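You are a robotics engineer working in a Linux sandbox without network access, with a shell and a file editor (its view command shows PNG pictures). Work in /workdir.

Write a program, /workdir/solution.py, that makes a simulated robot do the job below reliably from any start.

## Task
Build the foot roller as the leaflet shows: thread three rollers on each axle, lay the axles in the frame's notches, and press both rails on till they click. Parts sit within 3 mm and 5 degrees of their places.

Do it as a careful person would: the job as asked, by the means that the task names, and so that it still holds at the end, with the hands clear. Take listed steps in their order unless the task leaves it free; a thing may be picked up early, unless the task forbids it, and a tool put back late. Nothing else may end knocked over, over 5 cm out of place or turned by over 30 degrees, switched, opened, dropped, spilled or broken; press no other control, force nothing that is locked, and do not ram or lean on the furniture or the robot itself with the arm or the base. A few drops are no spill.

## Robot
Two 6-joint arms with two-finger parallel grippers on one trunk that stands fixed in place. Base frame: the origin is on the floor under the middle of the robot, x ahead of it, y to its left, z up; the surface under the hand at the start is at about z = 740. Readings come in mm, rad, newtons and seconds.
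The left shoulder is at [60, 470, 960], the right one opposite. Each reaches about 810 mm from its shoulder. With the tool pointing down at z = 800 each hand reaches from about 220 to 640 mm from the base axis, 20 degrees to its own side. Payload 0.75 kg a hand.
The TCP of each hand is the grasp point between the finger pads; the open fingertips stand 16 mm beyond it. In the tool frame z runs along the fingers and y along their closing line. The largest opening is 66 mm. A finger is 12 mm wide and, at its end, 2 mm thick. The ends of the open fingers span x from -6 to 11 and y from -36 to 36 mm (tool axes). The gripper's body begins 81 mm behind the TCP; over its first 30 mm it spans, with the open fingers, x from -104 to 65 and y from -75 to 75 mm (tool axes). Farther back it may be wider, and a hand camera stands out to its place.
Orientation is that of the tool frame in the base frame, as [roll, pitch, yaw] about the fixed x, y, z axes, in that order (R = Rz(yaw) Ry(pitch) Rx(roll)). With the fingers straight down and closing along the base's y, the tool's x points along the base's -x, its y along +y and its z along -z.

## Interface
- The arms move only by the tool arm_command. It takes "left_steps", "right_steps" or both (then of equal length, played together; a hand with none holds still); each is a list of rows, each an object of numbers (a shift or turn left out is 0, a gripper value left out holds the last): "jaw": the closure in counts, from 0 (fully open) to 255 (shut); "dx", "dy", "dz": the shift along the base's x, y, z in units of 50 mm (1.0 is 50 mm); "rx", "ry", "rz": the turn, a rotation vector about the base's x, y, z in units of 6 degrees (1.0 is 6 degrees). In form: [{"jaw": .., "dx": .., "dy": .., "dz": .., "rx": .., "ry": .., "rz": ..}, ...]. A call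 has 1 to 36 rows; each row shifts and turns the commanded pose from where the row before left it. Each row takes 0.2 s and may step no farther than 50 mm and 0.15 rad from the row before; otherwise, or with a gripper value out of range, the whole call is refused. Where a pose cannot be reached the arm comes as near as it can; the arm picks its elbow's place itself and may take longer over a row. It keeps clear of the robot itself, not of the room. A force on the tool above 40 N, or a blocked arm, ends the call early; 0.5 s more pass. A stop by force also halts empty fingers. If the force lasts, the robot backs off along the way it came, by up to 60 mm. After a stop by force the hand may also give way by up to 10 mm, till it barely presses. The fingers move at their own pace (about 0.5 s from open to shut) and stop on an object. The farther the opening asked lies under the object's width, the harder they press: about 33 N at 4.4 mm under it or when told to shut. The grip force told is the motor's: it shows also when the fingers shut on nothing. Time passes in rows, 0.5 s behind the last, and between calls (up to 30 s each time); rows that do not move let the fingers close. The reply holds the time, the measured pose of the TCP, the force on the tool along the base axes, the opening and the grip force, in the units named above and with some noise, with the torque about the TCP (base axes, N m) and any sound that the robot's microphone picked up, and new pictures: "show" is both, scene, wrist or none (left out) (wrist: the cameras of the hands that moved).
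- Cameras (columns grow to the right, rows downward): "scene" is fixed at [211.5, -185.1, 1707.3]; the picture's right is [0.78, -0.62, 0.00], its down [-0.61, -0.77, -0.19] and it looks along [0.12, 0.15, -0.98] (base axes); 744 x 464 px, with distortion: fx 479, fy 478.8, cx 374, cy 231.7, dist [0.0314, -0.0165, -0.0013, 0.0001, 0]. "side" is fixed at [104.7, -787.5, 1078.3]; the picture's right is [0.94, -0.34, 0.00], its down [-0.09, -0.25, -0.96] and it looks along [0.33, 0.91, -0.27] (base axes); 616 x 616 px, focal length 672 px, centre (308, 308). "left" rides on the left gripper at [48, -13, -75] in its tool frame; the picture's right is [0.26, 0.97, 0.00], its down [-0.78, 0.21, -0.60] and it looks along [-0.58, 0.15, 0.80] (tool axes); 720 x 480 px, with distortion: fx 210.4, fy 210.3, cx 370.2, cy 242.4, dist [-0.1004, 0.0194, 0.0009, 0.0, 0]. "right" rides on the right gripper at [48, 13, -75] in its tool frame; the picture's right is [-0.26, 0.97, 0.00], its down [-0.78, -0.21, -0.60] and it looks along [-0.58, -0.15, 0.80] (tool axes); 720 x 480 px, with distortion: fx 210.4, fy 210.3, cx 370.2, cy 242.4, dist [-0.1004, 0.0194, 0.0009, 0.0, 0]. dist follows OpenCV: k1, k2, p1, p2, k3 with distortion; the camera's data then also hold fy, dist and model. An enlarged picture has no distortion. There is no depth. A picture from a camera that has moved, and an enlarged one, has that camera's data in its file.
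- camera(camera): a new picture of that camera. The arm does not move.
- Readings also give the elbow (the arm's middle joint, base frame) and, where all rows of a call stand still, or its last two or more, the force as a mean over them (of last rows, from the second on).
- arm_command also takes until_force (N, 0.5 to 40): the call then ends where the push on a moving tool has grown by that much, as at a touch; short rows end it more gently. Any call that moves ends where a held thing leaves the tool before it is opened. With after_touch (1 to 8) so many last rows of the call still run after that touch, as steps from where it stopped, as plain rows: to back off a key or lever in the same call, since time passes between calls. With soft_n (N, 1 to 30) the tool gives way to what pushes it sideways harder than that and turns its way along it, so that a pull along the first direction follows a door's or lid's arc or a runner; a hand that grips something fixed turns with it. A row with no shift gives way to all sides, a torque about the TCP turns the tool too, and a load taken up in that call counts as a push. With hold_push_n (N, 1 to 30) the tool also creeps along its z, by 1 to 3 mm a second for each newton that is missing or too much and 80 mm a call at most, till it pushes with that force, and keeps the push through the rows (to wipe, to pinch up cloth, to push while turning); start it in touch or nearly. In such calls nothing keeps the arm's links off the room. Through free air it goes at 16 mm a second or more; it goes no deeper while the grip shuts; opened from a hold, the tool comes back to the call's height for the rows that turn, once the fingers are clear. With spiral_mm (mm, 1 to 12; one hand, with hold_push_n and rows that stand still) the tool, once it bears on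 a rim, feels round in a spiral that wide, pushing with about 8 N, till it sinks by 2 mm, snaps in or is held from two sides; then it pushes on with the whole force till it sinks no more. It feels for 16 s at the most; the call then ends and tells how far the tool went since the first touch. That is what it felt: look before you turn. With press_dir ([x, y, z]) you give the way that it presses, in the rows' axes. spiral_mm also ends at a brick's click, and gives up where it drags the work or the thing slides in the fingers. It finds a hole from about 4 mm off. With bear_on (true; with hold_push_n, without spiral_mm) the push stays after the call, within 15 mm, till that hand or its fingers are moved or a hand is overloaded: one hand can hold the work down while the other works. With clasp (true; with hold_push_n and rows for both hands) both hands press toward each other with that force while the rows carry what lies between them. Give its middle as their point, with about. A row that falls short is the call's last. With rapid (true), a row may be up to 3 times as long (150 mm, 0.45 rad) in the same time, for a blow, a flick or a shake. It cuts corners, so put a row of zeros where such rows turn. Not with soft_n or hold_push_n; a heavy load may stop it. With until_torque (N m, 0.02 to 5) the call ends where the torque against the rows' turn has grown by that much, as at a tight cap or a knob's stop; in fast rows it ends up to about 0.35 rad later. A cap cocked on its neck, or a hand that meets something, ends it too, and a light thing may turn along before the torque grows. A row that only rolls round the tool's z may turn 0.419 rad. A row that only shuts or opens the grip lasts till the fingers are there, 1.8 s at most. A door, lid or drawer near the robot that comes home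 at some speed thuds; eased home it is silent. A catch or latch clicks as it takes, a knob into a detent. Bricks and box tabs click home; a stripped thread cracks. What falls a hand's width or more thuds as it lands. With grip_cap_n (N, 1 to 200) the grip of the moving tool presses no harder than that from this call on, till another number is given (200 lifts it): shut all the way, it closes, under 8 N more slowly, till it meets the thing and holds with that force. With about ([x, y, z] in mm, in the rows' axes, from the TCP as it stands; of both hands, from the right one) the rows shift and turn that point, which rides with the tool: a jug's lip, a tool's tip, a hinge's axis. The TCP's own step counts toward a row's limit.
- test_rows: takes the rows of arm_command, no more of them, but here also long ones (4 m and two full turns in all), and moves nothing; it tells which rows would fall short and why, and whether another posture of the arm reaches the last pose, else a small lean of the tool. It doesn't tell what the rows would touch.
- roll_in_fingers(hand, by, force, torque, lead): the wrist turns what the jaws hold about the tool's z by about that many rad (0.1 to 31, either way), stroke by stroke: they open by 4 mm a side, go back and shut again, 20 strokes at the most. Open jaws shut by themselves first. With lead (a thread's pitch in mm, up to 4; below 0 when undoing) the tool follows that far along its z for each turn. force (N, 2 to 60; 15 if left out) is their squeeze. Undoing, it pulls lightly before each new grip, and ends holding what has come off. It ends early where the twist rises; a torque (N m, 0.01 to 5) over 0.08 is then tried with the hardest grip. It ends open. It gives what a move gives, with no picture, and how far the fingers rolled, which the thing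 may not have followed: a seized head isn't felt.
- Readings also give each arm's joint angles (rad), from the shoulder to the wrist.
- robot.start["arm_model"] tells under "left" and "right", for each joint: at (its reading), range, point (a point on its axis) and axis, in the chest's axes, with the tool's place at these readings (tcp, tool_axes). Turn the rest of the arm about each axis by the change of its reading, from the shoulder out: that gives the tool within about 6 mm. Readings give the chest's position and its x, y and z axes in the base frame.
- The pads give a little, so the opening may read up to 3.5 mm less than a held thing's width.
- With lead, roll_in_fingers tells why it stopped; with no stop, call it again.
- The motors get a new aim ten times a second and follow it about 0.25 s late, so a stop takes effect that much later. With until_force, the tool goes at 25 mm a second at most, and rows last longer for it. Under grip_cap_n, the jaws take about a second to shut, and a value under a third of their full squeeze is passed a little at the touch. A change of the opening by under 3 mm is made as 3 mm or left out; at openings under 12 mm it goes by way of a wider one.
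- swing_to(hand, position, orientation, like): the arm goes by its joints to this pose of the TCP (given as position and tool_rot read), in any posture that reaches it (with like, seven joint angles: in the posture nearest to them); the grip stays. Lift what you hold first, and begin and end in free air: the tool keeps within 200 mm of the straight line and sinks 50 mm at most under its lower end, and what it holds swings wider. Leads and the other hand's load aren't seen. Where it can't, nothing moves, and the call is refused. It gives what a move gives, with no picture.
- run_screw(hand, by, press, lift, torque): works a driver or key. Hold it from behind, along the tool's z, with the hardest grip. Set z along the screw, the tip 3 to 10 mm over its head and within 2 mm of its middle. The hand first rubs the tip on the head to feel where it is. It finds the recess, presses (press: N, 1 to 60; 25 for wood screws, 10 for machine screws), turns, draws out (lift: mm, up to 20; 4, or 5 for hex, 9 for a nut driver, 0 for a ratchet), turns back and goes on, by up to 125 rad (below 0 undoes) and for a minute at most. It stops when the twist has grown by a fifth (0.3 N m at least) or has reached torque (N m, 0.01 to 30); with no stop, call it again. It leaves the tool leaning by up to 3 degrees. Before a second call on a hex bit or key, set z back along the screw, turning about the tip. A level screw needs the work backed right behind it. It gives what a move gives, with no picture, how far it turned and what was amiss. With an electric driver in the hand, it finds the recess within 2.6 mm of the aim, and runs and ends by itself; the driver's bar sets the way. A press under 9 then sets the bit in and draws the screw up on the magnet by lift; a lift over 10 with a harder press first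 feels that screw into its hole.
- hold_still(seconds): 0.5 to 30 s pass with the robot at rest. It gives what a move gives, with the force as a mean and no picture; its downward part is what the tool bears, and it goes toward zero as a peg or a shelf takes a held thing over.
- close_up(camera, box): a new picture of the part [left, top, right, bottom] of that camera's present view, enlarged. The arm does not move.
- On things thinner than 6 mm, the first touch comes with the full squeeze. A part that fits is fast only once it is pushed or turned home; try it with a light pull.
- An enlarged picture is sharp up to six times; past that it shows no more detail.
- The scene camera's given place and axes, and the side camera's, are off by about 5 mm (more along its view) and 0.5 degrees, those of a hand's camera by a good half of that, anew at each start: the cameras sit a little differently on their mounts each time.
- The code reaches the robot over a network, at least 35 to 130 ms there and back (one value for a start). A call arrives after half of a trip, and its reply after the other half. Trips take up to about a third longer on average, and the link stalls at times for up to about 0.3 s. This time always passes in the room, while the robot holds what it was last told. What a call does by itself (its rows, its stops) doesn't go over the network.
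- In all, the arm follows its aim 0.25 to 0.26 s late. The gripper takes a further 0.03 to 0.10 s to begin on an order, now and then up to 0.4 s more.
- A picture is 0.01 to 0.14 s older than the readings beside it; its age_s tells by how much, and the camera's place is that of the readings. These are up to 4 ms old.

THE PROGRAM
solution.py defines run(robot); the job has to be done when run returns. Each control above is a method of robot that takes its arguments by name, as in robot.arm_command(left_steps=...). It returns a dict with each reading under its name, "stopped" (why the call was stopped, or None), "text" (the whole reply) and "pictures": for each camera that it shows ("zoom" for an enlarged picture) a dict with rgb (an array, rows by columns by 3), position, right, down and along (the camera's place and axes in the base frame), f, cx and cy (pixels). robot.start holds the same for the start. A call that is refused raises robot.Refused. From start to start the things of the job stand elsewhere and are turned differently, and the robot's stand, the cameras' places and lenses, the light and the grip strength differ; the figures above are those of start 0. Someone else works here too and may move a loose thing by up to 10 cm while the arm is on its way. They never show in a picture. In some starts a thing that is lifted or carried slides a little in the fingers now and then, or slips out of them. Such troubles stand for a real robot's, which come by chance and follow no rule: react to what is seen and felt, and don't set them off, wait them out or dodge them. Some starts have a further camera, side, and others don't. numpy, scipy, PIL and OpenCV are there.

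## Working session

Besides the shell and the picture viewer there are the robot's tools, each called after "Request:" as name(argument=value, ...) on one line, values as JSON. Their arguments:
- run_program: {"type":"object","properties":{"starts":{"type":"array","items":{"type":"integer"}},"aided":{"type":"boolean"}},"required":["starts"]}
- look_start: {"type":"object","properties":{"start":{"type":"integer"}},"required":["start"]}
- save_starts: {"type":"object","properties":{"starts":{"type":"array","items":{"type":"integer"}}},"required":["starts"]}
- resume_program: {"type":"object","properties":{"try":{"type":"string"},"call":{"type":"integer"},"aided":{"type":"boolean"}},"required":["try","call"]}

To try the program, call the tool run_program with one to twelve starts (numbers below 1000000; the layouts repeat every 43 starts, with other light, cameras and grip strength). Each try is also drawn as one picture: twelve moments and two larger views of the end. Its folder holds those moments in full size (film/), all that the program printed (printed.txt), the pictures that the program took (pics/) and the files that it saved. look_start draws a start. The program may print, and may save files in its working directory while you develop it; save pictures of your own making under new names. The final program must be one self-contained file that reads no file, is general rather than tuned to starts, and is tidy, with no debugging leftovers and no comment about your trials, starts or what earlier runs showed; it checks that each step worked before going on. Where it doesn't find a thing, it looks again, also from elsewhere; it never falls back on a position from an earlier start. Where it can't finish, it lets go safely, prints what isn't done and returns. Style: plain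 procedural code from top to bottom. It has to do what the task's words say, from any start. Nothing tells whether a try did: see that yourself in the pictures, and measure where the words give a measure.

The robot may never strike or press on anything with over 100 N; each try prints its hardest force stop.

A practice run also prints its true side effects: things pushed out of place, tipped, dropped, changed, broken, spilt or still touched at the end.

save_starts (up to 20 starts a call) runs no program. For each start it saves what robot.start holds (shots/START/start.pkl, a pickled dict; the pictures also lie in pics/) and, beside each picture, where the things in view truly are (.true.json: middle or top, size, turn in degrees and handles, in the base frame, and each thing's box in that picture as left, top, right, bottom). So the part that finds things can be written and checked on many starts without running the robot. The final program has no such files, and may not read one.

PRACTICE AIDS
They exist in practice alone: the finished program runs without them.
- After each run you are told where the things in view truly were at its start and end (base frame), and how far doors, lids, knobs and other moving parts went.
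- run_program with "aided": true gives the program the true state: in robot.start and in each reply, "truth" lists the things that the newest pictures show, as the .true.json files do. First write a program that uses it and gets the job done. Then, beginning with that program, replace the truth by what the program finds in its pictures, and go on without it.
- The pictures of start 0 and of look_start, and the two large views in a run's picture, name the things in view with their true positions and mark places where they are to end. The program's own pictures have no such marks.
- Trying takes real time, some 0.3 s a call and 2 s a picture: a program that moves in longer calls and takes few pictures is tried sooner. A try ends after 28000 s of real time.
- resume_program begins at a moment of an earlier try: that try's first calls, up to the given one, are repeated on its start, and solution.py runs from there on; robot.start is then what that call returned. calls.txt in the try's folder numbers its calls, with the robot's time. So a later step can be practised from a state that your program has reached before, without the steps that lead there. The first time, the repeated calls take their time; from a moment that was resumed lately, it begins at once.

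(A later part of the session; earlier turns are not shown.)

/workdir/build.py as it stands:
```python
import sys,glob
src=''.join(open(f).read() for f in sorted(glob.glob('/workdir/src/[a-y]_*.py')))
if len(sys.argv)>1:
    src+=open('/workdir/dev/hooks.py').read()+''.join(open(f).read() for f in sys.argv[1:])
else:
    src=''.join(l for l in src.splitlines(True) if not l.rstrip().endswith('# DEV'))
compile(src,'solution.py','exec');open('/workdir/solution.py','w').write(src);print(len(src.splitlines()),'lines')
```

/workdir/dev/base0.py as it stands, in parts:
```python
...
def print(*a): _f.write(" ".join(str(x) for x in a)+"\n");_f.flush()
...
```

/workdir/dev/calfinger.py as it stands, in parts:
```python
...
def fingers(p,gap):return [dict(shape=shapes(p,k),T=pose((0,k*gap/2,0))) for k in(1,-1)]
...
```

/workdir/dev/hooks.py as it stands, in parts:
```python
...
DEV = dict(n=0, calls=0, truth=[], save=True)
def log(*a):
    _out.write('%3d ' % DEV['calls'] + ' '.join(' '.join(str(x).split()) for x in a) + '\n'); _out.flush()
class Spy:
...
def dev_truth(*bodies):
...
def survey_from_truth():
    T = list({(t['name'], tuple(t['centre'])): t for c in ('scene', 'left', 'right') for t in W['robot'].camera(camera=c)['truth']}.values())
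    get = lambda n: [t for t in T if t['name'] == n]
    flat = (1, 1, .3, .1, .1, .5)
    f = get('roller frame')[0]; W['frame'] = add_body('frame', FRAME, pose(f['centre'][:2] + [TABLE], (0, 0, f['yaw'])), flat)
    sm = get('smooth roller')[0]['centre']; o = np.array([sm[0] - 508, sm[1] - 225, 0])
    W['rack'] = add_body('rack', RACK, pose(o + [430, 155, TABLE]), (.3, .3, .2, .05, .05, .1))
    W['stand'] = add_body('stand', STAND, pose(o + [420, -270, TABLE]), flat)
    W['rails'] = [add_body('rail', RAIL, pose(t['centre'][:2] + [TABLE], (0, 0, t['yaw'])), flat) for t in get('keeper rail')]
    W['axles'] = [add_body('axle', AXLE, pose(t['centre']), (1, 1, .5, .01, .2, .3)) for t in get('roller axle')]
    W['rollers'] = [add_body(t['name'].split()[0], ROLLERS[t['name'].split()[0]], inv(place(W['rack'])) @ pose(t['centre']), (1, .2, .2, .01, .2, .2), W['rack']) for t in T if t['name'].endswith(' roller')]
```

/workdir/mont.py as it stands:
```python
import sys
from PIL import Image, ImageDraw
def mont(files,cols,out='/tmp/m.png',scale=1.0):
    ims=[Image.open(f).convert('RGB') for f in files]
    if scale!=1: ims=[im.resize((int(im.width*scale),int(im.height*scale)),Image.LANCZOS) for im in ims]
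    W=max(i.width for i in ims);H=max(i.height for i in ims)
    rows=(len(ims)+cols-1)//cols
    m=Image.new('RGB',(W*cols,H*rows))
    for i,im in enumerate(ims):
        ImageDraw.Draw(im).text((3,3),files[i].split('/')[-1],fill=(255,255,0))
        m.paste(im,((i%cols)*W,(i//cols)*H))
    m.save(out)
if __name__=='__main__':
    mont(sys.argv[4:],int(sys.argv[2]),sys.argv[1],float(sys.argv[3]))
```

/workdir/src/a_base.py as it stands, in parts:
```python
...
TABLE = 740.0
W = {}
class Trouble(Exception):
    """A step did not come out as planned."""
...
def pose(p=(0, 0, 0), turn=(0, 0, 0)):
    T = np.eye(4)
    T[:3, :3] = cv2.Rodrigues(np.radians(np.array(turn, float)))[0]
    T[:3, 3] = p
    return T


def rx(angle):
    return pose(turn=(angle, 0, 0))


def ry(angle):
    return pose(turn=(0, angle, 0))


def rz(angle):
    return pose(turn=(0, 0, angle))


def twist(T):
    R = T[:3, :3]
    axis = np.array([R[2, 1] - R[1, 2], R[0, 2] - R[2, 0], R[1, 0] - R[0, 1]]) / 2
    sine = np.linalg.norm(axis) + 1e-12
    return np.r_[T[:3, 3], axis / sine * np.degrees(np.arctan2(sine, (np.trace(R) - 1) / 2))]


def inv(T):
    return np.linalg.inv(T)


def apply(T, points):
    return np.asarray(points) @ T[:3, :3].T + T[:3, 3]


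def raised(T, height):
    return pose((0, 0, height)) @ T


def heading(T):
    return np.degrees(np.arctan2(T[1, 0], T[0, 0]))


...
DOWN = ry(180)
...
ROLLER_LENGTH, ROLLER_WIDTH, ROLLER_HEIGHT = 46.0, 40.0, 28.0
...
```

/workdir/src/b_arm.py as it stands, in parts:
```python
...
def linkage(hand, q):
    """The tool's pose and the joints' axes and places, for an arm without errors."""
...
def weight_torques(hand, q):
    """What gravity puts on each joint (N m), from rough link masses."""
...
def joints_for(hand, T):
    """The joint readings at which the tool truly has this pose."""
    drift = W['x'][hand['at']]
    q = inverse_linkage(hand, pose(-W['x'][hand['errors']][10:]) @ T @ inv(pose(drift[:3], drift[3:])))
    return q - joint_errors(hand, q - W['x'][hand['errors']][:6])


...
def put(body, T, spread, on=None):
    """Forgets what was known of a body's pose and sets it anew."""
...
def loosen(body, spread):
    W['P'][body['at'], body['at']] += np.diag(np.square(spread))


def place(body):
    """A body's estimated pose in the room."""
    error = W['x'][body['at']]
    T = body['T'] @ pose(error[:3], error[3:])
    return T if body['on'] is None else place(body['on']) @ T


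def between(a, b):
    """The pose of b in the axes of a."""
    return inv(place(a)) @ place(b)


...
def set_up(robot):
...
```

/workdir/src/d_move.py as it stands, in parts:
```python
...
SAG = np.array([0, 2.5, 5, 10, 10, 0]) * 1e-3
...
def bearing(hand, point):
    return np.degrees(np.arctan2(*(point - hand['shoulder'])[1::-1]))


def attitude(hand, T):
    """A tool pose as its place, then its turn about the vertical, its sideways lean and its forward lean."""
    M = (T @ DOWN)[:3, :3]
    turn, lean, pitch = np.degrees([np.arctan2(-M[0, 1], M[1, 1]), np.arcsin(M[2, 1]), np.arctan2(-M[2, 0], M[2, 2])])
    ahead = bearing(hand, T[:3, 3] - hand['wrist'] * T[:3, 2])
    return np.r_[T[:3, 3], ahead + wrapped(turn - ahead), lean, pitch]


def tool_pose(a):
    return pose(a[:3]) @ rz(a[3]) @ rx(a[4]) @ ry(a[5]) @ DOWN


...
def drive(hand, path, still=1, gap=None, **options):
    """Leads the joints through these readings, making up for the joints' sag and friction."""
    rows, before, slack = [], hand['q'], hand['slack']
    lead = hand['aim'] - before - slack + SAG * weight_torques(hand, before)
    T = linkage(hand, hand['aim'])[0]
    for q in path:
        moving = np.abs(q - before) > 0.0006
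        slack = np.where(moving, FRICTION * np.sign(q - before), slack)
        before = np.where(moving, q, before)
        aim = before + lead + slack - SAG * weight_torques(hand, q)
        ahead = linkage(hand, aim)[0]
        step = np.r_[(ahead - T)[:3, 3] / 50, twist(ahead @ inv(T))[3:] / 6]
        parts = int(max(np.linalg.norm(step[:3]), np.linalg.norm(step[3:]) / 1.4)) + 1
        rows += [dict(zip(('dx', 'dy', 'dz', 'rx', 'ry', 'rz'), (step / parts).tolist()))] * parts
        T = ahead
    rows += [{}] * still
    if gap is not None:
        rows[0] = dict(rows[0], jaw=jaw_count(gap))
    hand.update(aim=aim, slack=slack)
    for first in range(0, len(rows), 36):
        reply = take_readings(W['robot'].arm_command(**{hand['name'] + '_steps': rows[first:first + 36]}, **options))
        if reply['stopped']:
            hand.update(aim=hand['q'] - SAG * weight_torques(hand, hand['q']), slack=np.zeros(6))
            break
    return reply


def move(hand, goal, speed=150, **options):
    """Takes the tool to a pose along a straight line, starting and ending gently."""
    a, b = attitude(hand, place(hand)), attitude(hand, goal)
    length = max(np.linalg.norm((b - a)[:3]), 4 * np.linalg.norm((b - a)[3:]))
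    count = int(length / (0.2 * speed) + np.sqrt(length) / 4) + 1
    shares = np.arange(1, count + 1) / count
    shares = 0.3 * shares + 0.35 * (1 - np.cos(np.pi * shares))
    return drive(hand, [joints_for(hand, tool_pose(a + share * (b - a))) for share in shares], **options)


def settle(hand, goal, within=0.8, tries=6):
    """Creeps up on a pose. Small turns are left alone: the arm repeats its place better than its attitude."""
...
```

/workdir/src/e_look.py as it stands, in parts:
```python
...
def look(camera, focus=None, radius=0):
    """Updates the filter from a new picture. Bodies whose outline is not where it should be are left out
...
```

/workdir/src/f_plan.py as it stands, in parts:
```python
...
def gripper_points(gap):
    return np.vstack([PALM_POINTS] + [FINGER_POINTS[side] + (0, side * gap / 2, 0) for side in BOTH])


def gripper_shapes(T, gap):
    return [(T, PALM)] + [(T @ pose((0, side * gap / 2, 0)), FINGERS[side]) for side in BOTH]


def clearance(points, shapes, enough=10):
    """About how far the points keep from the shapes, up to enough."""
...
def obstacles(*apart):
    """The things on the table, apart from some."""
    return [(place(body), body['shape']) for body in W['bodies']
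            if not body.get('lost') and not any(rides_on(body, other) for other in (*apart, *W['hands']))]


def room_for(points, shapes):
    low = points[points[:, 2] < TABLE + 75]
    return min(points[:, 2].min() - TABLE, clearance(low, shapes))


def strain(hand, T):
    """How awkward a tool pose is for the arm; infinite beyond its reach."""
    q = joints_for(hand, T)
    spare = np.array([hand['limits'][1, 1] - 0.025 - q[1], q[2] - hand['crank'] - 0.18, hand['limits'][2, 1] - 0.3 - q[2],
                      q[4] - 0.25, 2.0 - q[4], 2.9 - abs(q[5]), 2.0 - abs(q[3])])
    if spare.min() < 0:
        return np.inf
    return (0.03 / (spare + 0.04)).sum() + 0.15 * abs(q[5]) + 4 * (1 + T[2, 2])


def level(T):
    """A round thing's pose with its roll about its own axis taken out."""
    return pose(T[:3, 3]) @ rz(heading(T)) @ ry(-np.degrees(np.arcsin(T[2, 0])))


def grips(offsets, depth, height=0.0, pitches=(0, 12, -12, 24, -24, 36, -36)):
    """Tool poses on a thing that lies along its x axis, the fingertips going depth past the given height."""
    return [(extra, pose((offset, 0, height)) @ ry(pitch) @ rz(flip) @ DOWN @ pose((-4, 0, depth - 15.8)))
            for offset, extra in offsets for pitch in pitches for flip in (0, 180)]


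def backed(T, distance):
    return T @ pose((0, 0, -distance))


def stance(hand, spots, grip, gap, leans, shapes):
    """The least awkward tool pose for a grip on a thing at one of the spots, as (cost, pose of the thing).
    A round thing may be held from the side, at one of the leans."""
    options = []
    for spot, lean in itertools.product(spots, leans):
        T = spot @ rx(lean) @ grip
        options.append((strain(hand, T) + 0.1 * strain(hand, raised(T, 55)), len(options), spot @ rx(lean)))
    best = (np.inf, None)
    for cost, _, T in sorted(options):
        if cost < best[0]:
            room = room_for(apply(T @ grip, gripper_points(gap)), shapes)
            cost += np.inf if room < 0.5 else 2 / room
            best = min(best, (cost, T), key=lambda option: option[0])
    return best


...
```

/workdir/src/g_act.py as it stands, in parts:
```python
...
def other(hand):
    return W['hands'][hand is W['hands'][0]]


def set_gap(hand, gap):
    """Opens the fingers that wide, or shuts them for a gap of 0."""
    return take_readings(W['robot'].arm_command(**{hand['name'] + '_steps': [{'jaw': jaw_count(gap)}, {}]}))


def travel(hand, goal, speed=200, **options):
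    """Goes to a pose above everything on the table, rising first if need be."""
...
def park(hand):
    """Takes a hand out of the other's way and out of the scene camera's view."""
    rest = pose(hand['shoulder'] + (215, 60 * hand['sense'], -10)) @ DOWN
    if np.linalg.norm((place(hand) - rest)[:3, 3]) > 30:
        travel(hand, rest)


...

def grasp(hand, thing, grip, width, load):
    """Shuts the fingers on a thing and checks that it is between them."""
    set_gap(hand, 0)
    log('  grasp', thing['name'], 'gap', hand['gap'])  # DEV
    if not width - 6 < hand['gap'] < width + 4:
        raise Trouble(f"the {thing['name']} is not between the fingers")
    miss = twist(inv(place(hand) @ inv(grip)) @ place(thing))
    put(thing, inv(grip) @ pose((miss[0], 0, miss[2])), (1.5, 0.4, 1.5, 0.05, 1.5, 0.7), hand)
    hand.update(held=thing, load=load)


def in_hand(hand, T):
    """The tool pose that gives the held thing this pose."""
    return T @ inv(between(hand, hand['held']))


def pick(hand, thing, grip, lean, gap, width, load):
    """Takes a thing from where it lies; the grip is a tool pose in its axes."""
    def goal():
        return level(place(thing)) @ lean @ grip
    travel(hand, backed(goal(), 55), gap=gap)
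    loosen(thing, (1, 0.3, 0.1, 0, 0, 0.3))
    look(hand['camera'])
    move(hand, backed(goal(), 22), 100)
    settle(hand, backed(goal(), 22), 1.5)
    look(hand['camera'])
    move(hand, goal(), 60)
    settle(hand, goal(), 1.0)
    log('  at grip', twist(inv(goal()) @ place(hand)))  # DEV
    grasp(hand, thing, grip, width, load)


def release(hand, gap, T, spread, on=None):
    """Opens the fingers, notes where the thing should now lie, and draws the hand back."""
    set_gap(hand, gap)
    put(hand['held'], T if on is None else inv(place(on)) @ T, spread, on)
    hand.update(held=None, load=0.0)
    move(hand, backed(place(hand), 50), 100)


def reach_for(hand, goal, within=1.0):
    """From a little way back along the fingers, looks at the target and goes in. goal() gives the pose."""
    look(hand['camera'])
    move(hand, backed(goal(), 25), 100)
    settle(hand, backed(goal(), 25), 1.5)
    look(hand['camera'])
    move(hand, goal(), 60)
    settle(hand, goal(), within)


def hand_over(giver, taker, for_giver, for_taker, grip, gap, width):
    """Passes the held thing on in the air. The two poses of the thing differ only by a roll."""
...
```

Request:
run_program(starts=[1])

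```text
start 1: the program ran to its end; ended at 8 s after 17 calls; force stops 0; side effects: none; picture: runs/016_start1/film.png
truly, at the start (base frame, mm): roller frame middle [465.0, -80.0, 766.0], turned -90.0 degrees; roller axle middle [420.0, -231.0, 762.0], turned -90.0 degrees; ribbed roller middle [352.0, 225.0, 768.0], turned -90.0 degrees; knobbly roller middle [352.0, 155.0, 768.0], turned -90.0 degrees; ribbed roller middle [430.0, 225.0, 768.0], turned -90.0 degrees; roller axle middle [420.0, -271.0, 762.0], turned -90.0 degrees; knobbly roller middle [430.0, 155.0, 768.0], turned -90.0 degrees; smooth roller middle [508.0, 225.0, 768.0], turned -90.0 degrees; knobbly roller middle [430.0, 85.0, 768.0], turned -90.0 degrees; roller axle middle [420.0, -307.0, 762.0], turned -90.0 degrees; ribbed roller middle [508.0, 155.0, 768.0], turned -90.0 degrees; knobbly roller middle [508.0, 85.0, 768.0], turned -90.0 degrees; ribbed roller middle [352.0, 85.0, 768.0], turned -90.0 degrees; keeper rail middle [286.0, -113.0, 747.0], turned -99.0 degrees; keeper rail middle [349.0, -174.0, 747.0], turned 85.0 degrees; leaflet middle [689.0, -50.0, 873.0], turned -89.0 degrees
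truly, at the end (base frame, mm): roller frame middle [465.0, -80.0, 766.0], turned -90.0 degrees; roller axle middle [420.0, -231.0, 762.0], turned -90.0 degrees; ribbed roller middle [352.0, 225.0, 768.0], turned -90.0 degrees; knobbly roller middle [352.0, 155.0, 768.0], turned -90.0 degrees; ribbed roller middle [430.0, 225.0, 768.0], turned -90.0 degrees; roller axle middle [420.0, -271.0, 762.0], turned -90.0 degrees; knobbly roller middle [430.0, 155.0, 768.0], turned -90.0 degrees; smooth roller middle [508.0, 225.0, 768.0], turned -90.0 degrees; knobbly roller middle [430.0, 85.0, 768.0], turned -90.0 degrees; roller axle middle [420.0, -307.0, 762.0], turned -90.0 degrees; ribbed roller middle [508.0, 155.0, 768.0], turned -90.0 degrees; knobbly roller middle [508.0, 85.0, 768.0], turned -90.0 degrees; ribbed roller middle [352.0, 85.0, 768.0], turned -90.0 degrees; keeper rail middle [286.0, -113.0, 747.0], turned -99.0 degrees; keeper rail middle [349.0, -174.0, 747.0], turned 85.0 degrees; star knob middle [335.0, -495.0, 750.0], turned 90.0 degrees
```

```bash
cd /workdir && cat runs/016_start1/out.txt | cut -c1-360
```

```text
  2 [273.6 410.5 948.2 0.1 -0.1 0.2]
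  3 35 0 0 775 left hand would fall short: row 12, 13, 14, 15, 16, 17, 18, 19, 20, 21, 22 (row 12: the arm would meet the robot's body; short by 6.0 mm and 0.0 rad; no clear posture reaches the last pose from here)
  4 35 0 -20 775 left hand would fall short: row 6, 7, 8, 9, 10, 11, 12, 13, 14, 15, 16, 17, 18, 19, 20, 21, 22 (row 6: the arm would meet the robot's body; short by 4.0 mm and 0.0 rad; no clear posture reaches the last pose from here)
  5 35 0 20 775 left hand would fall short: row 14, 15, 16, 17, 18, 19, 20, 21, 22 (row 14: the arm would meet the robot's body; short by 12.0 mm and 0.0 rad; no clear posture reaches the last pose from here)
  6 35 -90 0 775 left hand would fall short: row 9, 10, 11, 12, 13, 14, 15, 16, 17, 18, 19, 20, 21, 22 (row 9: the arm would meet the robot's body; short by 6.0 mm and 0.0 rad; no clear posture reaches the last pose from here)
  7 35 0 0 860 every row is in reach
  8 155 0 0 775 left hand would fall short: row 12, 13, 14, 15, 16, 17, 18, 19, 20, 21, 22 (row 12: the arm would meet the robot's body; short by 7.0 mm and 0.0 rad; no clear posture reaches the last pose from here)
  9 155 0 -20 775 left hand would fall short: row 6, 7, 8, 9, 10, 11, 12, 13, 14, 15, 16, 17, 18, 19, 20, 21, 22 (row 6: the arm would meet the robot's body; short by 5.0 mm and 0.0 rad; no clear posture reaches the last pose from here)
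 10 155 0 20 775 left hand would fall short: row 14, 15, 16, 17, 18, 19, 20, 21, 22 (row 14: the arm would meet the robot's body; short by 12.0 mm and 0.0 rad; no clear posture reaches the last pose from here)
 11 155 -90 0 775 left hand would fall short: row 9, 10, 11, 12, 13, 14, 15, 16, 17, 18, 19, 20, 21, 22 (row 9: the arm would meet the robot's body; short by 6.0 mm and 0.0 rad; no clear posture reaches the last pose from here)
 12 155 0 0 860 every row is in reach
 13 300 0 0 775 left hand would fall short: row 12, 13, 14, 15, 16, 17, 18, 19, 20, 21, 22 (row 12: the arm would meet the robot's body; short by 7.0 mm and 0.0 rad; no clear posture reaches the last pose from here)
 14 300 0 -20 775 left hand would fall short: row 6, 7, 8, 9, 10, 11, 12, 13, 14, 15, 16, 17, 18, 19, 20, 21, 22 (row 6: the arm would meet the robot's body; short by 6.0 mm and 0.0 rad; no clear posture reaches the last pose from here)
 15 300 0 20 775 left hand would fall short: row 14, 15, 16, 17, 18, 19, 20, 21, 22 (row 14: the arm would meet the robot's body; short by 12.0 mm and 0.0 rad; no clear posture reaches the last pose from here)
 16 300 -90 0 775 left hand would fall short: row 9, 10, 11, 12, 13, 14, 15, 16, 17, 18, 19, 20, 21, 22 (row 9: the arm would meet the robot's body; short by 6.0 mm and 0.0 rad; no clear posture reaches the last pose from here)
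 17 300 0 0 860 every row is in reach
 17 ['stopped', 'text', 'every row is in reach', 'pictures']
```

```bash
cd /workdir && python3 - <<'EOF'
import re
s=open('src/d_move.py').read()
s=s.replace("""        if reply['stopped']:
            hand.update(aim=hand['q'] - SAG * weight_torques(hand, hand['q']), slack=np.zeros(6))
            break
    return reply
""","""        if reply['stopped']:
            hand.update(aim=hand['q'], slack=np.zeros(6))
            raise Trouble(reply['stopped'])
    return reply
""")
s=s.replace("""    return drive(hand, [joints_for(hand, tool_pose(a + share * (b - a))) for share in shares], **options)
""","""    drive(hand, [joints_for(hand, tool_pose(a + share * (b - a))) for share in shares], **options)
    if np.linalg.norm((place(hand) - goal)[:3, 3]) > 25:
        raise Trouble(f"the {hand['name']} hand did not get where it was sent")
""")
open('src/d_move.py','w').write(s)

s=open('src/f_plan.py').read()
i=s.index('def strain')
s=s[:i]+'''def strain(hand, T):
    """How awkward a tool pose is for the arm; infinite beyond its reach or too near the robot's trunk."""
    q = joints_for(hand, T)
    spare = np.array([hand['limits'][1, 1] - 0.025 - q[1], q[2] - hand['crank'] - 0.18, hand['limits'][2, 1] - 0.3 - q[2],
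                      q[4] - 0.25, 2.0 - q[4], 2.8 - abs(q[5]), 2.0 - abs(q[3])])
    if spare.min() < 0 or T[0, 3] < 330 and (apply(linkage(hand, q)[0], OPEN_GRIPPER)[:, ::2] < TRUNK).all(1).any():
        return np.inf
    return (0.03 / (spare + 0.04)).sum() + 0.15 * abs(q[5]) + 4 * (1 + T[2, 2])


def level(T):
    """A round thing's pose with its roll about its own axis taken out."""
    return pose(T[:3, 3]) @ rz(heading(T)) @ ry(-np.degrees(np.arcsin(T[2, 0])))


def grips(offsets, depth, height=0.0, pitches=(0, 12, -12, 24, -24, 36, -36)):
    """Tool poses on a thing that lies along its x axis, the fingertips going depth past the given height.
    Offsets along the thing come with a cost each."""
    return [(cost, pose((offset, 0, height)) @ ry(pitch) @ rz(flip) @ DOWN @ pose((-4, 0, depth - 15.8)))
            for offset, cost in offsets for pitch in pitches for flip in (0, 180)]


def backed(T, distance):
    return T @ pose((0, 0, -distance))


def ways(holds, spots, gap, shapes, leans=(0,), onward=(0, 0, 0)):
    """The workable ways for either hand to hold a thing that is at one of the spots, cheapest first. A round thing
    may be held from the side, at one of the leans. The hand must also be able to go onward by the given shift."""
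    found, points = [], gripper_points(gap)
    for hand, (extra, grip), spot in itertools.product(W['hands'], holds, spots):
        options = []
        for lean in leans:
            T = spot @ rx(lean) @ grip
            cost = strain(hand, T)
            if cost < np.inf:
                cost += extra + 0.1 * strain(hand, raised(T, 55)) + 0.1 * strain(hand, pose(onward) @ T)
                room = room_for(apply(T, points), shapes)
                if cost < np.inf and room > 0.5:
                    options.append(dict(cost=cost + 2 / room, hand=hand, grip=grip, spot=spot @ rx(lean), gap=gap))
        found += cheapest(options)[:1]
    return cheapest(found)


def cheapest(options):
    return sorted(options, key=lambda option: option['cost'])


def meeting(takes, puts, width, leans):
    """The best way to pass a thing from the hand that takes it to the other one, which puts it down."""
    middle = sum(hand['shoulder'] for hand in W['hands']) / 2 * (1, 1, 0) + (0, 0, TABLE + 130)
    spots = [pose(middle + (ahead, side, 0)) @ rz(turn)
             for ahead, side in ((270, 0), (340, 0)) for turn in range(0, 360, 20)]
    given, taken = [np.array([[[way['cost'] + strain(way['hand'], T @ rx(sign * lean) @ way['grip']) for T in spots]
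                               for lean in leans] for way in options]) for options, sign in ((takes, 1), (puts, -1))]
    costs, best = given[:, None] + taken, dict(cost=np.inf)
    least = costs.min(3)
    for i, j, k in zip(*np.unravel_index(least.argsort(None), least.shape)):
        if least[i, j, k] + 0.5 >= best['cost']:
            break
        room = clearance(apply(rx(-leans[k]) @ puts[j]['grip'], gripper_points(width + 22)),
                         gripper_shapes(rx(leans[k]) @ takes[i]['grip'], width + 22), 30)
        if room > 10 and least[i, j, k] + 15 / room < best['cost']:
            T = spots[costs[i, j, k].argmin()]
            best = dict(cost=least[i, j, k] + 15 / room, take=takes[i], put=puts[j],
                        given=T @ rx(leans[k]), taken=T @ rx(-leans[k]))
    return best


def route(takes, puts, width, leans):
    """The cheapest way to bring a thing over: by one hand, or else from hand to hand."""
    routes = [dict(cost=take['cost'] + put['cost'], take=take, put=put) for take in takes for put in puts
              if take['hand'] is put['hand'] and np.allclose(take['grip'], put['grip'])]
    for giver in W['hands']:
        own = [way for way in takes if way['hand'] is giver][:24]
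        others = [way for way in puts if way['hand'] is not giver][:24]
        if own and others and all(known['cost'] > own[0]['cost'] + others[0]['cost'] + 6 for known in routes):
            passed = meeting(own, others, width, leans)
            routes.append(dict(passed, cost=passed['cost'] + 3))
    return cheapest(routes + [dict(cost=np.inf)])[0]
'''
s=s.replace('''def gripper_shapes''','''OPEN_GRIPPER = gripper_points(56)[::3]
TRUNK = (180, 848)


def gripper_shapes''')
open('src/f_plan.py','w').write(s)

s=open('src/g_act.py').read()
i=s.index('def grasp')
s=s[:i]+'''def in_hand(hand, T):
    """The tool pose that gives the held thing this pose."""
    return T @ inv(between(hand, hand['held']))


def look_at_held(hand, slide=2):
    """Finds the held thing anew, as it may have slid between the pads."""
    thing = hand['held']
    loosen(thing, (slide, 0, slide, 0, slide, 0))
    look(hand['camera'])
    look(W['scene'], place(thing)[:3, 3], 130)


def grasp(hand, thing, goal, grip):
    """Goes in from a little way back, looking on the way, and shuts the fingers. goal() gives the tool's pose."""
    look(hand['camera'])
    move(hand, backed(goal(), 24), 100)
    settle(hand, backed(goal(), 24), 1.5)
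    look(hand['camera'])
    move(hand, goal(), 60)
    settle(hand, goal(), 1.0)
    miss = (inv(place(hand) @ inv(grip)) @ place(thing))[:3, 3]
    set_gap(hand, 0)
    log('  grasp', hand['name'], thing['name'], 'miss', miss, 'gap', hand['gap'])  # DEV
    if abs(hand['gap'] + 1.2 - thing['width']) > 3.5:
        raise Trouble(f"the {thing['name']} did not come between the fingers")
    put(thing, inv(grip) @ pose(miss * (1, 0, 1)), (1.5, 0.4, 1.5, 0.05, 1.5, 0.7), hand)
    hand.update(held=thing, load=thing['load'])


def let_go(hand, gap, distance=50):
    """Opens the fingers and draws the hand back."""
    set_gap(hand, gap)
    hand.update(held=None, load=0.0)
    move(hand, backed(place(hand), distance), 100)


def pick(thing, way):
    hand, grip = way['hand'], way['grip']
    side = inv(level(place(thing))) @ way['spot']
    park(other(hand))
    travel(hand, backed(way['spot'] @ grip, 60), gap=way['gap'])
    loosen(thing, (1, 0.3, 0.1, 0, 0, 0.3))
    grasp(hand, thing, lambda: level(place(thing)) @ side @ grip, grip)
    move(hand, raised(place(hand), 55), 80)


def hand_over(thing, plan):
    """Passes the held thing on in the air. Its poses for the two hands differ only by a roll."""
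    giver, taker, grip = plan['take']['hand'], plan['put']['hand'], plan['put']['grip']
    roll, gap = inv(plan['given']) @ plan['taken'], thing['width'] + 22
    travel(giver, in_hand(giver, plan['given']), 120)
    look_at_held(giver)
    settle(giver, in_hand(giver, plan['given']), 3)
    dev_truth(thing)  # DEV
    travel(taker, backed(place(thing) @ roll @ grip, 140), gap=gap)
    move(taker, backed(place(thing) @ roll @ grip, 70))
    loosen(thing, (1, 0, 1, 0, 1, 0))
    grasp(taker, thing, lambda: place(thing) @ roll @ grip, grip)
    let_go(giver, gap, 70)
    look(giver['camera'])
    dev_truth(thing)  # DEV
    move(giver, backed(place(giver), 60), still=0)
    park(giver)


def fetch(thing, plan):
    """Gets a thing into the hand that is to put it down."""
    if plan['cost'] == np.inf:
        raise Trouble(f"the {thing['name']} cannot be brought to its place")
    dev_plan(thing, plan)  # DEV
    pick(thing, plan['take'])
    if 'given' in plan:
        hand_over(thing, plan)
    return plan['put']['hand']


def lower(hand, goal, heights):
    """Brings the held thing over goal(), its pose to be, and down by stages, looking and correcting at each."""
    travel(hand, in_hand(hand, raised(goal(), 55)), 150)
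    look_at_held(hand)
    for height in heights:
        move(hand, in_hand(hand, raised(goal(), height)), 80)
        settle(hand, in_hand(hand, raised(goal(), height)), 1.5)
        look_at_held(hand, 0.7)
        settle(hand, in_hand(hand, raised(goal(), height)), 0.8)
        log('  over', height, twist(inv(raised(goal(), height)) @ place(hand['held'])))  # DEV
        dev_truth(hand['held'])  # DEV
'''
open('src/g_act.py','w').write(s)
EOF
cat > src/h_job.py <<'EOF'


# ---------------------------------------------------------------- threading

OUTER_ROW, MIDDLE_ROW = ('ribbed', 'knobbly', 'ribbed'), ('knobbly', 'smooth', 'knobbly')
GROOVES, GROOVE_START, GROOVE_END = (-70, 0, 70), -120, 114
IN_GROOVE = (1.5, 0.2, 0.2, 0.01, 0.2, 0.2)
ON_AXLE = (1, 0.2, 0.2, 0.01, 0.2, 0.2)
FROM_SIDES = (25, -25, 38, -38, 50, -50)
FINGERTIP_PUSH = [(cost, ry(pitch) @ DOWN @ pose((2.9, 0, -9.8))) for pitch, cost in ((-20, 0), (-32, 0.3), (-10, 1), (0, 3))]


def in_groove(x, y):
    return place(W['rack']) @ pose((x, y, ROLLER_HEIGHT))


def along_rack(body):
    return between(W['rack'], body)[0, 3]


def rollers_in(y):
    """The loose rollers in a groove, from its closed end to its open one."""
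    found = [roller for roller in W['rollers'] if roller['on'] is W['rack'] and abs(roller['T'][1, 3] - y) < 10]
    return sorted(found, key=along_rack, reverse=True)


def push_along(y, start, end, things):
    """Pushes along a groove with the shut fingertips; tells how far they got."""
    onward = (in_groove(end, y) - in_groove(start, y))[:3, 3]
    options = ways(FINGERTIP_PUSH, [in_groove(start, y)], 0, obstacles(*things), onward=onward)
    if not options:
        raise Trouble('the groove is out of reach')
    hand, tip = options[0]['hand'], options[0]['grip']
    park(other(hand))
    travel(hand, raised(in_groove(start - 8, y) @ tip, 35), gap=0)
    look(hand['camera'])
    move(hand, in_groove(start - 8, y) @ tip, 60)
    settle(hand, in_groove(start - 8, y) @ tip, 1.2)
    for x in (end - 6, end - 2, end):
        move(hand, in_groove(x, y) @ tip, 50)
        log('  push', x, twist(inv(in_groove(x, y)) @ place(hand) @ inv(tip)))  # DEV
    reached = (inv(place(W['rack'])) @ place(hand) @ inv(tip))[0, 3]
    move(hand, in_groove(reached - 10, y) @ tip, 60, still=0)
    move(hand, raised(place(hand), 45), 100, gap=54)
    return hand, reached


def close_up_row(y, until):
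    """Pushes the rollers of a groove together towards its closed end, till the nearest one's face is at until."""
    row = rollers_in(y)
    face = along_rack(row[-1]) - ROLLER_LENGTH / 2
    if face < until - 4:
        hand, face = push_along(y, face, until, row)
        for number, roller in enumerate(reversed(row)):
            put(roller, pose((max(along_rack(roller), face + (number + 0.5) * ROLLER_LENGTH), y, ROLLER_HEIGHT)), IN_GROOVE, W['rack'])
        look(hand['camera'])
        dev_truth(*row)  # DEV


def kept(y, row):
    """Those rollers of a groove that make the far part of a row."""
    found = []
    for roller in rollers_in(y):
        if len(found) < len(row) and roller['name'] == row[len(found)]:
            found.append(roller)
    return found


def rows_to_build():
    """Which row is to be made in which groove, so that the fewest rollers have to be moved."""
    rows = [OUTER_ROW, OUTER_ROW, MIDDLE_ROW]
    for axle in W['axles']:
        if axle['row']:
            rows.remove(axle['row'])
    free = [y for y in GROOVES if not any(axle['on'] is W['rack'] and abs(axle['T'][1, 3] - y) < 10 for axle in W['axles'])]
    options = [dict(zip(grooves, rows)) for grooves in itertools.permutations(free, len(rows))]
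    return max(options, key=lambda option: sum(len(kept(y, row)) for y, row in option.items()))


def move_roller(y, spares):
    """Puts one of the spare rollers into a groove, in front of those that are there."""
    if rollers_in(y):
        close_up_row(y, GROOVE_START + ROLLER_LENGTH + 9)
    x = min([GROOVE_END - 30] + [along_rack(roller) - ROLLER_LENGTH - 7 for roller in rollers_in(y)])
    holds, plans = grips([(0, 0)], 8), []
    for roller in spares:
        shapes = obstacles(roller)
        takes = ways(holds, [level(place(roller))], 54, shapes)
        puts = ways(holds, [in_groove(x, y), in_groove(x, y) @ rz(180)], 54, shapes)
        plans.append(dict(route(takes, puts, ROLLER_WIDTH, FROM_SIDES), roller=roller))
    plan = cheapest(plans)[0]
    hand = fetch(plan['roller'], plan)
    side = inv(in_groove(x, y)) @ plan['put']['spot']
    lower(hand, lambda: in_groove(x, y) @ side, [12])
    move(hand, in_hand(hand, raised(in_groove(x, y) @ side, 0.5)), 60)
    put(plan['roller'], pose((x, y, ROLLER_HEIGHT)), IN_GROOVE, W['rack'])
    let_go(hand, 54)
    look(hand['camera'])
    dev_truth(plan['roller'])  # DEV


def sort_rollers():
    """Lines the rollers up in the rack's grooves in the rows of the leaflet."""
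    while True:
        rows = rows_to_build()
        staying = [roller for y, row in rows.items() for roller in kept(y, row)]
        short = [y for y, row in rows.items() if len(kept(y, row)) < len(row)]
        if not short:
            return rows
        y = min(short, key=lambda y: len(rollers_in(y)))
        kind = rows[y][len(kept(y, rows[y]))]
        move_roller(y, [roller for roller in W['rollers'] if roller['name'] == kind and not any(roller is r for r in staying)
                        and (roller['on'] is None or roller['on'] is W['rack'])])


def thread(y):
    """Runs a bare axle through the row of rollers in a groove and pushes it on till both ends stand out alike."""
    row = rollers_in(y)
    face = GROOVE_END - len(row) * ROLLER_LENGTH
    close_up_row(y, face)
    start, plans = face - 88, []
    tails = [(-62, 0), (-45, 1.5), (-30, 3)]
    onward = (in_groove(130, y) - in_groove(0, y))[:3, 3]
    puts = ways(grips(tails, 7, pitches=(0, 12, -12, -24)), [in_groove(start, y)], 24, obstacles(*row), onward=onward)
    axle = min((axle for axle in W['axles'] if not axle['row']), key=lambda axle: np.linalg.norm(between(W['rack'], axle)[:3, 3]))
    lying = level(place(axle))
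    takes = ways(grips([(20, 0), (0, 0)], 7) + grips(tails, 7, pitches=(0, 12, -12, -24)), [lying, lying @ rz(180)], 26, obstacles(axle), (0, 15, -15))
    hand = fetch(axle, route(takes, puts, axle['width'], FROM_SIDES))
    lower(hand, lambda: in_groove(start, y), [0])
    end = face - 15 - inv(between(hand, axle))[0, 3]
    for x in np.linspace(start, end, 9)[1:]:
        move(hand, in_hand(hand, in_groove(x, y)), 50)
        log('  x %.0f' % x, twist(inv(in_groove(x, y)) @ place(axle)), hand['force'])  # DEV
        dev_truth(axle)  # DEV
    put(axle, pose((along_rack(axle), y, ROLLER_HEIGHT)), (3, 0.3, 0.3, 0.01, 0.2, 0.2), W['rack'])
    let_go(hand, 24)
    look(hand['camera'])
    dev_truth(axle, *row)  # DEV
    hand, tail = push_along(y, along_rack(axle) - 80, face - 11, row + [axle])
    put(axle, pose((tail + 80, y, ROLLER_HEIGHT)), IN_GROOVE, W['rack'])
    look(hand['camera'])
    dev_truth(axle, *row)  # DEV
    for roller in row:
        put(roller, pose((along_rack(roller) - along_rack(axle), 0, 0)), ON_AXLE, axle)
    axle.update(row=tuple(roller['name'] for roller in row), width=ROLLER_WIDTH, load=0.16)


# ---------------------------------------------------------------- laying the axles

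NOTCH_PITCH, NOTCH_HEIGHT = 55, 38


def in_notch(x):
    return place(W['frame']) @ pose((x, 0, NOTCH_HEIGHT)) @ rz(90)


def lay(axle, x):
    """Carries an axle with its rollers to a pair of notches, holding it by a roller."""
    shapes = obstacles(axle)
    takes = ways(grips([(0, 0), (-ROLLER_LENGTH, 1), (ROLLER_LENGTH, 1)], 8), [level(place(axle))], 54, shapes)
    puts = ways(grips([(0, 0)], 8), [in_notch(x), in_notch(x) @ rz(180)], 48, shapes, (0, 12, -12, 24, -24, 36, -36))
    plan = route(takes, puts, ROLLER_WIDTH, FROM_SIDES)
    side = inv(in_notch(x)) @ plan['put']['spot']
    hand = fetch(axle, plan)
    lower(hand, lambda: in_notch(x) @ side, [30, 13])
    dev_truth(*[r for r in W['rollers'] if r['on'] is axle], W['frame'])  # DEV
    move(hand, in_hand(hand, in_notch(x) @ side), 40)
    log('  down', twist(inv(in_notch(x) @ side) @ place(axle)))  # DEV
    dev_truth(axle)  # DEV
    put(axle, inv(place(W['frame'])) @ in_notch(x) @ side, (2, 1, 2, 0.01, 1.5, 0.5), W['frame'])
    let_go(hand, 48)
    loosen(W['frame'], (1, 1, 0, 0, 0, 0.5))
    look(hand['camera'])
    dev_truth(axle, *[r for r in W['rollers'] if r['on'] is axle], W['frame'])  # DEV


def lay_axles():
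    rack = place(W['rack'])[:3, 3]
    hand = min(W['hands'], key=lambda hand: np.linalg.norm(hand['shoulder'] - rack))
    notches = sorted((-NOTCH_PITCH, NOTCH_PITCH), key=lambda x: -np.linalg.norm(in_notch(x)[:3, 3] - hand['shoulder']))
    for x, row in ((notches[0], OUTER_ROW), (0, MIDDLE_ROW), (notches[1], OUTER_ROW)):
        lay(next(axle for axle in W['axles'] if axle['row'] == row and axle['on'] is not W['frame']), x)
EOF
python3 - <<'EOF'
s=open('/workdir/dev/hooks.py').read()
s=s.replace("""pose(t['centre']), (1, 1, .5, .01, .2, .3))""","""pose(t['centre']), (1, 1, .5, .01, .2, .3), row=None, width=8, load=.06)""")
s=s.replace("""(1, .2, .2, .01, .2, .2), W['rack']) for""","""(1, .2, .2, .01, .2, .2), W['rack'], width=40, load=.03) for""")
s=s.replace("""(0, 0, t['yaw'])), flat) for""","""(0, 0, t['yaw'])), flat, width=16, load=.03) for""")
s+='''def dev_plan(thing, plan):
    d = lambda w, T: str(w['hand']['name']) + str(attitude(w['hand'], T @ w['grip']).round()) + ' off %.0f' % (w['grip'] @ [4, 0, 8, 1])[0]
    log('PLAN', thing['name'], 'cost %.1f' % plan['cost'], 'take', d(plan['take'], plan['take']['spot']), 'put', d(plan['put'], plan['put']['spot']), *(('give', d(plan['take'], plan['given']), d(plan['put'], plan['taken'])) if 'given' in plan else ()))
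def calibrate():
    for hand in W['hands']:
        p = place(W['rack'] if hand['name'] == 'left' else W['stand'])[:3, 3] * .65 + .35 * place(W['frame'])[:3, 3]
        b = bearing(hand, p)
        for back, z, turn, lean, pitch in ((60, 220, 0, 0, -10), (60, 150, 50, 0, 0), (90, 150, -50, 15, -15), (80, 130, 0, -20, -10)):
            T = pose(p + (0, 0, z)) @ rz(b) @ pose((-back, 0, 0)) @ ry(pitch) @ rx(lean) @ rz(turn) @ DOWN
            for k in range(20):
                if strain(hand, T) < np.inf: break
                T = pose(apply(rz(b), (-15, 0, 0))) @ T
            move(hand, T); look(hand['camera'])
        log('errors', np.degrees(W['x'][hand['errors']][:6]), 1e3 * W['x'][hand['errors']][6:10], W['x'][hand['errors']][10:], W['x'][hand['camera']['at']])
        park(hand)
def run(robot):
    try: main(Spy(robot))
    except Exception: log(traceback.format_exc()); print(traceback.format_exc()[-300:])
'''
open('/workdir/dev/hooks.py','w').write(s)
EOF
cat > dev/x6.py <<'EOF'
def main(robot):
    set_up(robot); L, R = W['hands']
    park(L); park(R); survey_from_truth(); calibrate()
    look(W['scene'], place(W['rack'])[:3, 3], 150); look(W['scene'], place(W['frame'])[:3, 3], 150)
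    for y in sort_rollers(): thread(y)
    lay_axles()
    park(L); park(R)
EOF
python3 build.py dev/x6.py
```

```text
1119 lines
```

Request:
run_program(starts=[1], aided=true)

```text
start 1: the program ran to its end; ended at 305 s after 241 calls; force stops 0; side effects: none; picture: runs/017_start1/film.png
truly, at the start (base frame, mm): roller frame middle [465.0, -80.0, 766.0], turned -90.0 degrees; roller axle middle [420.0, -231.0, 762.0], turned -90.0 degrees; ribbed roller middle [352.0, 225.0, 768.0], turned -90.0 degrees; knobbly roller middle [352.0, 155.0, 768.0], turned -90.0 degrees; ribbed roller middle [430.0, 225.0, 768.0], turned -90.0 degrees; roller axle middle [420.0, -271.0, 762.0], turned -90.0 degrees; knobbly roller middle [430.0, 155.0, 768.0], turned -90.0 degrees; smooth roller middle [508.0, 225.0, 768.0], turned -90.0 degrees; knobbly roller middle [430.0, 85.0, 768.0], turned -90.0 degrees; roller axle middle [420.0, -307.0, 762.0], turned -90.0 degrees; ribbed roller middle [508.0, 155.0, 768.0], turned -90.0 degrees; knobbly roller middle [508.0, 85.0, 768.0], turned -90.0 degrees; ribbed roller middle [352.0, 85.0, 768.0], turned -90.0 degrees; keeper rail middle [286.0, -113.0, 747.0], turned -99.0 degrees; keeper rail middle [349.0, -174.0, 747.0], turned 85.0 degrees; leaflet middle [689.0, -50.0, 873.0], turned -89.0 degrees
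truly, at the end (base frame, mm): roller frame middle [465.0, -80.0, 766.0], turned -90.0 degrees; roller axle middle [327.0, 154.0, 752.0], turned -90.0 degrees; ribbed roller middle [430.0, 155.0, 768.0], turned -90.0 degrees; knobbly roller middle [390.0, 225.0, 768.0], turned -90.0 degrees; ribbed roller middle [436.0, 225.0, 768.0], turned -90.0 degrees; roller axle middle [420.0, -271.0, 762.0], turned -90.0 degrees; knobbly roller middle [476.0, 155.0, 768.0], turned -90.0 degrees; smooth roller middle [387.0, 85.0, 768.0], turned -90.0 degrees; knobbly roller middle [334.0, 85.0, 768.0], turned -90.0 degrees; roller axle middle [420.0, -307.0, 762.0], turned -90.0 degrees; ribbed roller middle [522.0, 155.0, 768.0], turned -90.0 degrees; knobbly roller middle [508.0, 85.0, 768.0], turned -90.0 degrees; ribbed roller middle [336.0, 225.0, 768.0], turned -90.0 degrees; keeper rail middle [286.0, -113.0, 747.0], turned -99.0 degrees; keeper rail middle [349.0, -174.0, 747.0], turned 85.0 degrees; star knob middle [335.0, -495.0, 750.0], turned 90.0 degrees

    ~~~~~^^^^^^^^^^^^^^^^^^^^^^^^^^^^^^^^^^^^^^^^^^^^^^^^^^^^^^^^^^^^^^^^^^^^^^^^^^^^^^^^^^^^^^^^^
  File "solution.py", line 528, in drive
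    raise Trouble(reply['stopped'])
<run_path>.Trouble: stopped in row 4 (left hand): the held thing left the tool; the commanded pose is now the measured one
```

```bash
cd /workdir && grep -v '^ *[0-9]* look [0-9]' runs/017_start1/out.txt | awk '$1>=170 || /PLAN/ || /push/ && $1<60' | cut -c1-190 | head -70
```

```text
 32 push -71.0 [-1.4 -0.5 -0.6 0. 0.3 -0.1]
 33 push -67.0 [-0.4 -0. -0.4 0.1 -0. -0.1]
 34 push -65.0 [-0.1 1.1 -0.3 0. 0.1 0.4]
 37 PLAN ribbed cost 1.2 take left[356. 225. 776. 0. 0. -0.] off 0 put left[340. 155. 776. -0. -0. -0.] off 0
 60 PLAN knobbly cost 1.2 take left[394. 155. 776. -0. 0. -0.] off 0 put left[381. 225. 776. -0. -0. -0.] off 0
 92 PLAN ribbed cost 1.2 take left[356. 85. 776. -0. 0. -0.] off 0 put left[340. 225. 776. -0. -0. -0.] off 0
116 PLAN smooth cost 1.2 take left[512. 225. 776. -0. 0. -0.] off 0 put left[381. 85. 776. -0. -0. -0.] off 0
161 PLAN knobbly cost 1.3 take left[438. 85. 776. -0. 0. -0.] off 0 put left[340. 85. 776. -0. -0. -0.] off 0
178 over 12 [ 0.2 0.1 -0.3 -0.2 -0.3 -0. ]
178 TRUE knobbly [336.0, 85.0, 780.0] -90.0 90 est-true [-0.3 0.1 -0.4] hd -0.0 pitch 0.3
182 TRUE knobbly [334.0, 85.0, 768.0] -90.0 90 est-true [ 0.5 -0. -0.1] hd -0.0 pitch 0.0
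189 push -30.0 [ 0.3 -0.8 -0.4 -0.3 -0. 0.1]
190 push -26.0 [-0.8 -1.2 -0.1 -0.3 -0. -0. ]
191 push -24.0 [-0.8 -0.4 -0.3 0.1 0.1 -0.1]
194 TRUE ribbed [522.0, 155.0, 768.0] -90.0 90 est-true [-1.6 -0.1 -0. ] hd -0.0 pitch 0.0
194 TRUE knobbly [476.0, 155.0, 768.0] -90.0 90 est-true [-1.9 -0. -0.1] hd -0.0 pitch 0.0
194 TRUE ribbed [430.0, 155.0, 768.0] -90.0 90 est-true [-1.2 -0. -0.1] hd -0.0 pitch 0.0
194 PLAN axle cost 7.1 take right[ 445. -231. 771. 0. 0. 0.] off 20 put left[260. 155. 777. -0. -0. -0.] off -62 give right[424. -5. 877. 0. 38. -0.] off 20 left[342. 5. 877. -0. -38. -0.] o
203 grasp right axle miss [-0.1 0.5 0. ] gap 6.7
209 TRUE axle [401.0, 0.0, 871.0] -89.0 90 est-true [-0.9 0.2 0. ] hd 0.3 pitch 0.6
217 grasp left axle miss [0.6 0.2 0.2] gap 6.7
220 TRUE axle [403.0, 1.0, 871.0] -89.0 90 est-true [ 0.1 -0.4 0.2] hd 0.5 pitch 0.8
233 over 0 [-0.5 0.2 0.2 -0.1 -0.1 -0.2]
233 TRUE axle [315.0, 155.0, 765.0] -98.0 87 est-true [2.5 0.2 3.1] hd -0.2 pitch 0.2
234 x -95 [-5.5 -0.4 -0.8 0.6 0.6 0.1] [-9.9 8.3 2.7]
234 TRUE axle [327.0, 155.0, 765.0] -99.0 87 est-true [ 2.1 -0.3 2.1] hd 0.1 pitch -0.6
235 x -79 [-15.1 -3.3 -4.5 0.7 1. -0.4] [-18.1 10. 3.4]
235 TRUE axle [327.0, 154.0, 763.0] -95.0 88 est-true [ 9.1 -2.3 0.4] hd -0.4 pitch -1.0
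236 x -62 [ 0.4 -2.2 0.5 -0.1 0.1 -0.4] [-20.2 10.3 3.1]
236 TRUE axle [327.0, 154.0, 765.0] -101.0 87 est-true [41.3 -1.2 3.4] hd -0.4 pitch -0.1
237 x -45 [-0.4 -1. -0.3 -0.2 -0.2 -0.9] [-18.8 10.1 3.2]
237 TRUE axle [327.0, 155.0, 764.0] -99.0 88 est-true [57.1 -1. 3.7] hd -0.9 pitch 0.2
238 x -29 [-0.4 -0.9 -0.2 0. -0.1 0. ] [-19.5 9.7 2.2]
238 TRUE axle [327.0, 154.0, 763.0] -98.0 88 est-true [73.7 0.2 4.7] hd 0.0 pitch 0.1
239 x -12 [-0.6 -0.8 -0.3 0.1 0.1 -0.3] [-21.9 8.9 2. ]
239 TRUE axle [327.0, 155.0, 762.0] -94.0 89 est-true [90.2 -0.8 5.7] hd -0.4 pitch -0.1
240 x 4 [-0.1 -0.8 0.7 -0.3 -0.2 -0.3] [-21.7 9. 2.8]
240 TRUE axle [327.0, 155.0, 760.0] -89.0 90 est-true [107.3 -0.8 8.6] hd -0.3 pitch 0.3
241 STOP stopped in row 4 (left hand): the held thing left the tool; the commanded pose is now the measured one
241 TEXT stopped in row 4 (left hand): the held thing left the tool; the commanded pose is now the measured one
241 Traceback (most recent call last): File "solution.py", line 1111, in run try: main(Spy(robot)) ~~~~^^^^^^^^^^^^ File "solution.py", line 1117, in main for y in sort_rollers(): thread(y) 
```

```bash
cd /workdir && awk '$1>=217 && $1<=233' runs/017_start1/out.txt | cut -c1-200; sed -n 217,234p runs/017_start1/calls.txt | tr '\n' ';'; ls runs/017_start1/look*.jpg | tail -4
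```

```text
217 grasp left axle miss [0.6 0.2 0.2] gap 6.7
220 look 60 right f210 fi:6/8 fi:6/9 fi:30/37 fi:30/39 fr:114/116 ra:46/47 st:17/18 ra:39/40 ra:15/29 ax:56/59 ax:2/7 ax:0/1 ri:2/2 kn:11/11 ri:6/6 sm:9/14 kn:3/3 kn:8/13
220 TRUE axle [403.0, 1.0, 871.0] -89.0 90 est-true [ 0.1 -0.4 0.2] hd 0.5 pitch 0.8
224 look 61 left f210 fi:29/30 fi:15/20 fr:42/48 ra:21/23 st:2/3 ra:24/25 ra:12/16 ax:7/10 kn:2/2 kn:8/8
225 look 62 scene f1681 ra:94/94 ax:12/23 ri:9/9 kn:30/34 kn:21/24 sm:30/38 kn:42/46 kn:44/46
230 look 63 left f210 fi:29/30 fi:17/21 fr:22/22 ra:4/4 ra:10/12 ra:6/7 ax:7/11
231 look 64 scene f1770 ra:145/146 ax:9/22 ri:9/10 kn:34/37 kn:20/24 sm:29/39 kn:44/48 kn:33/36
233 over 0 [-0.5 0.2 0.2 -0.1 -0.1 -0.2]
233 TRUE axle [315.0, 155.0, 765.0] -98.0 87 est-true [2.5 0.2 3.1] hd -0.2 pitch 0.2
217 274.1 s arm_command;218 275.2 s arm_command;219 277.3 s arm_command;220 277.4 s camera;221 278.9 s arm_command;222 282.5 s arm_command;223 285.4 s arm_command;224 285.4 s camera;225 285.7 s close_up;226 287.9 s arm_command;227 288.9 s arm_command;228 289.9 s arm_command;229 290.9 s arm_command;230 291.0 s camera;231 291.2 s close_up;232 292.4 s arm_command;233 293.4 s arm_command;234 294.8 s arm_command;runs/017_start1/look061.jpg
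runs/017_start1/look062.jpg
runs/017_start1/look063.jpg
runs/017_start1/look064.jpg
```

```bash
cd /workdir && python3 mont.py /tmp/m.png 2 0.75 runs/017_start1/look06[1234].jpg
```

```text
(no output)
```

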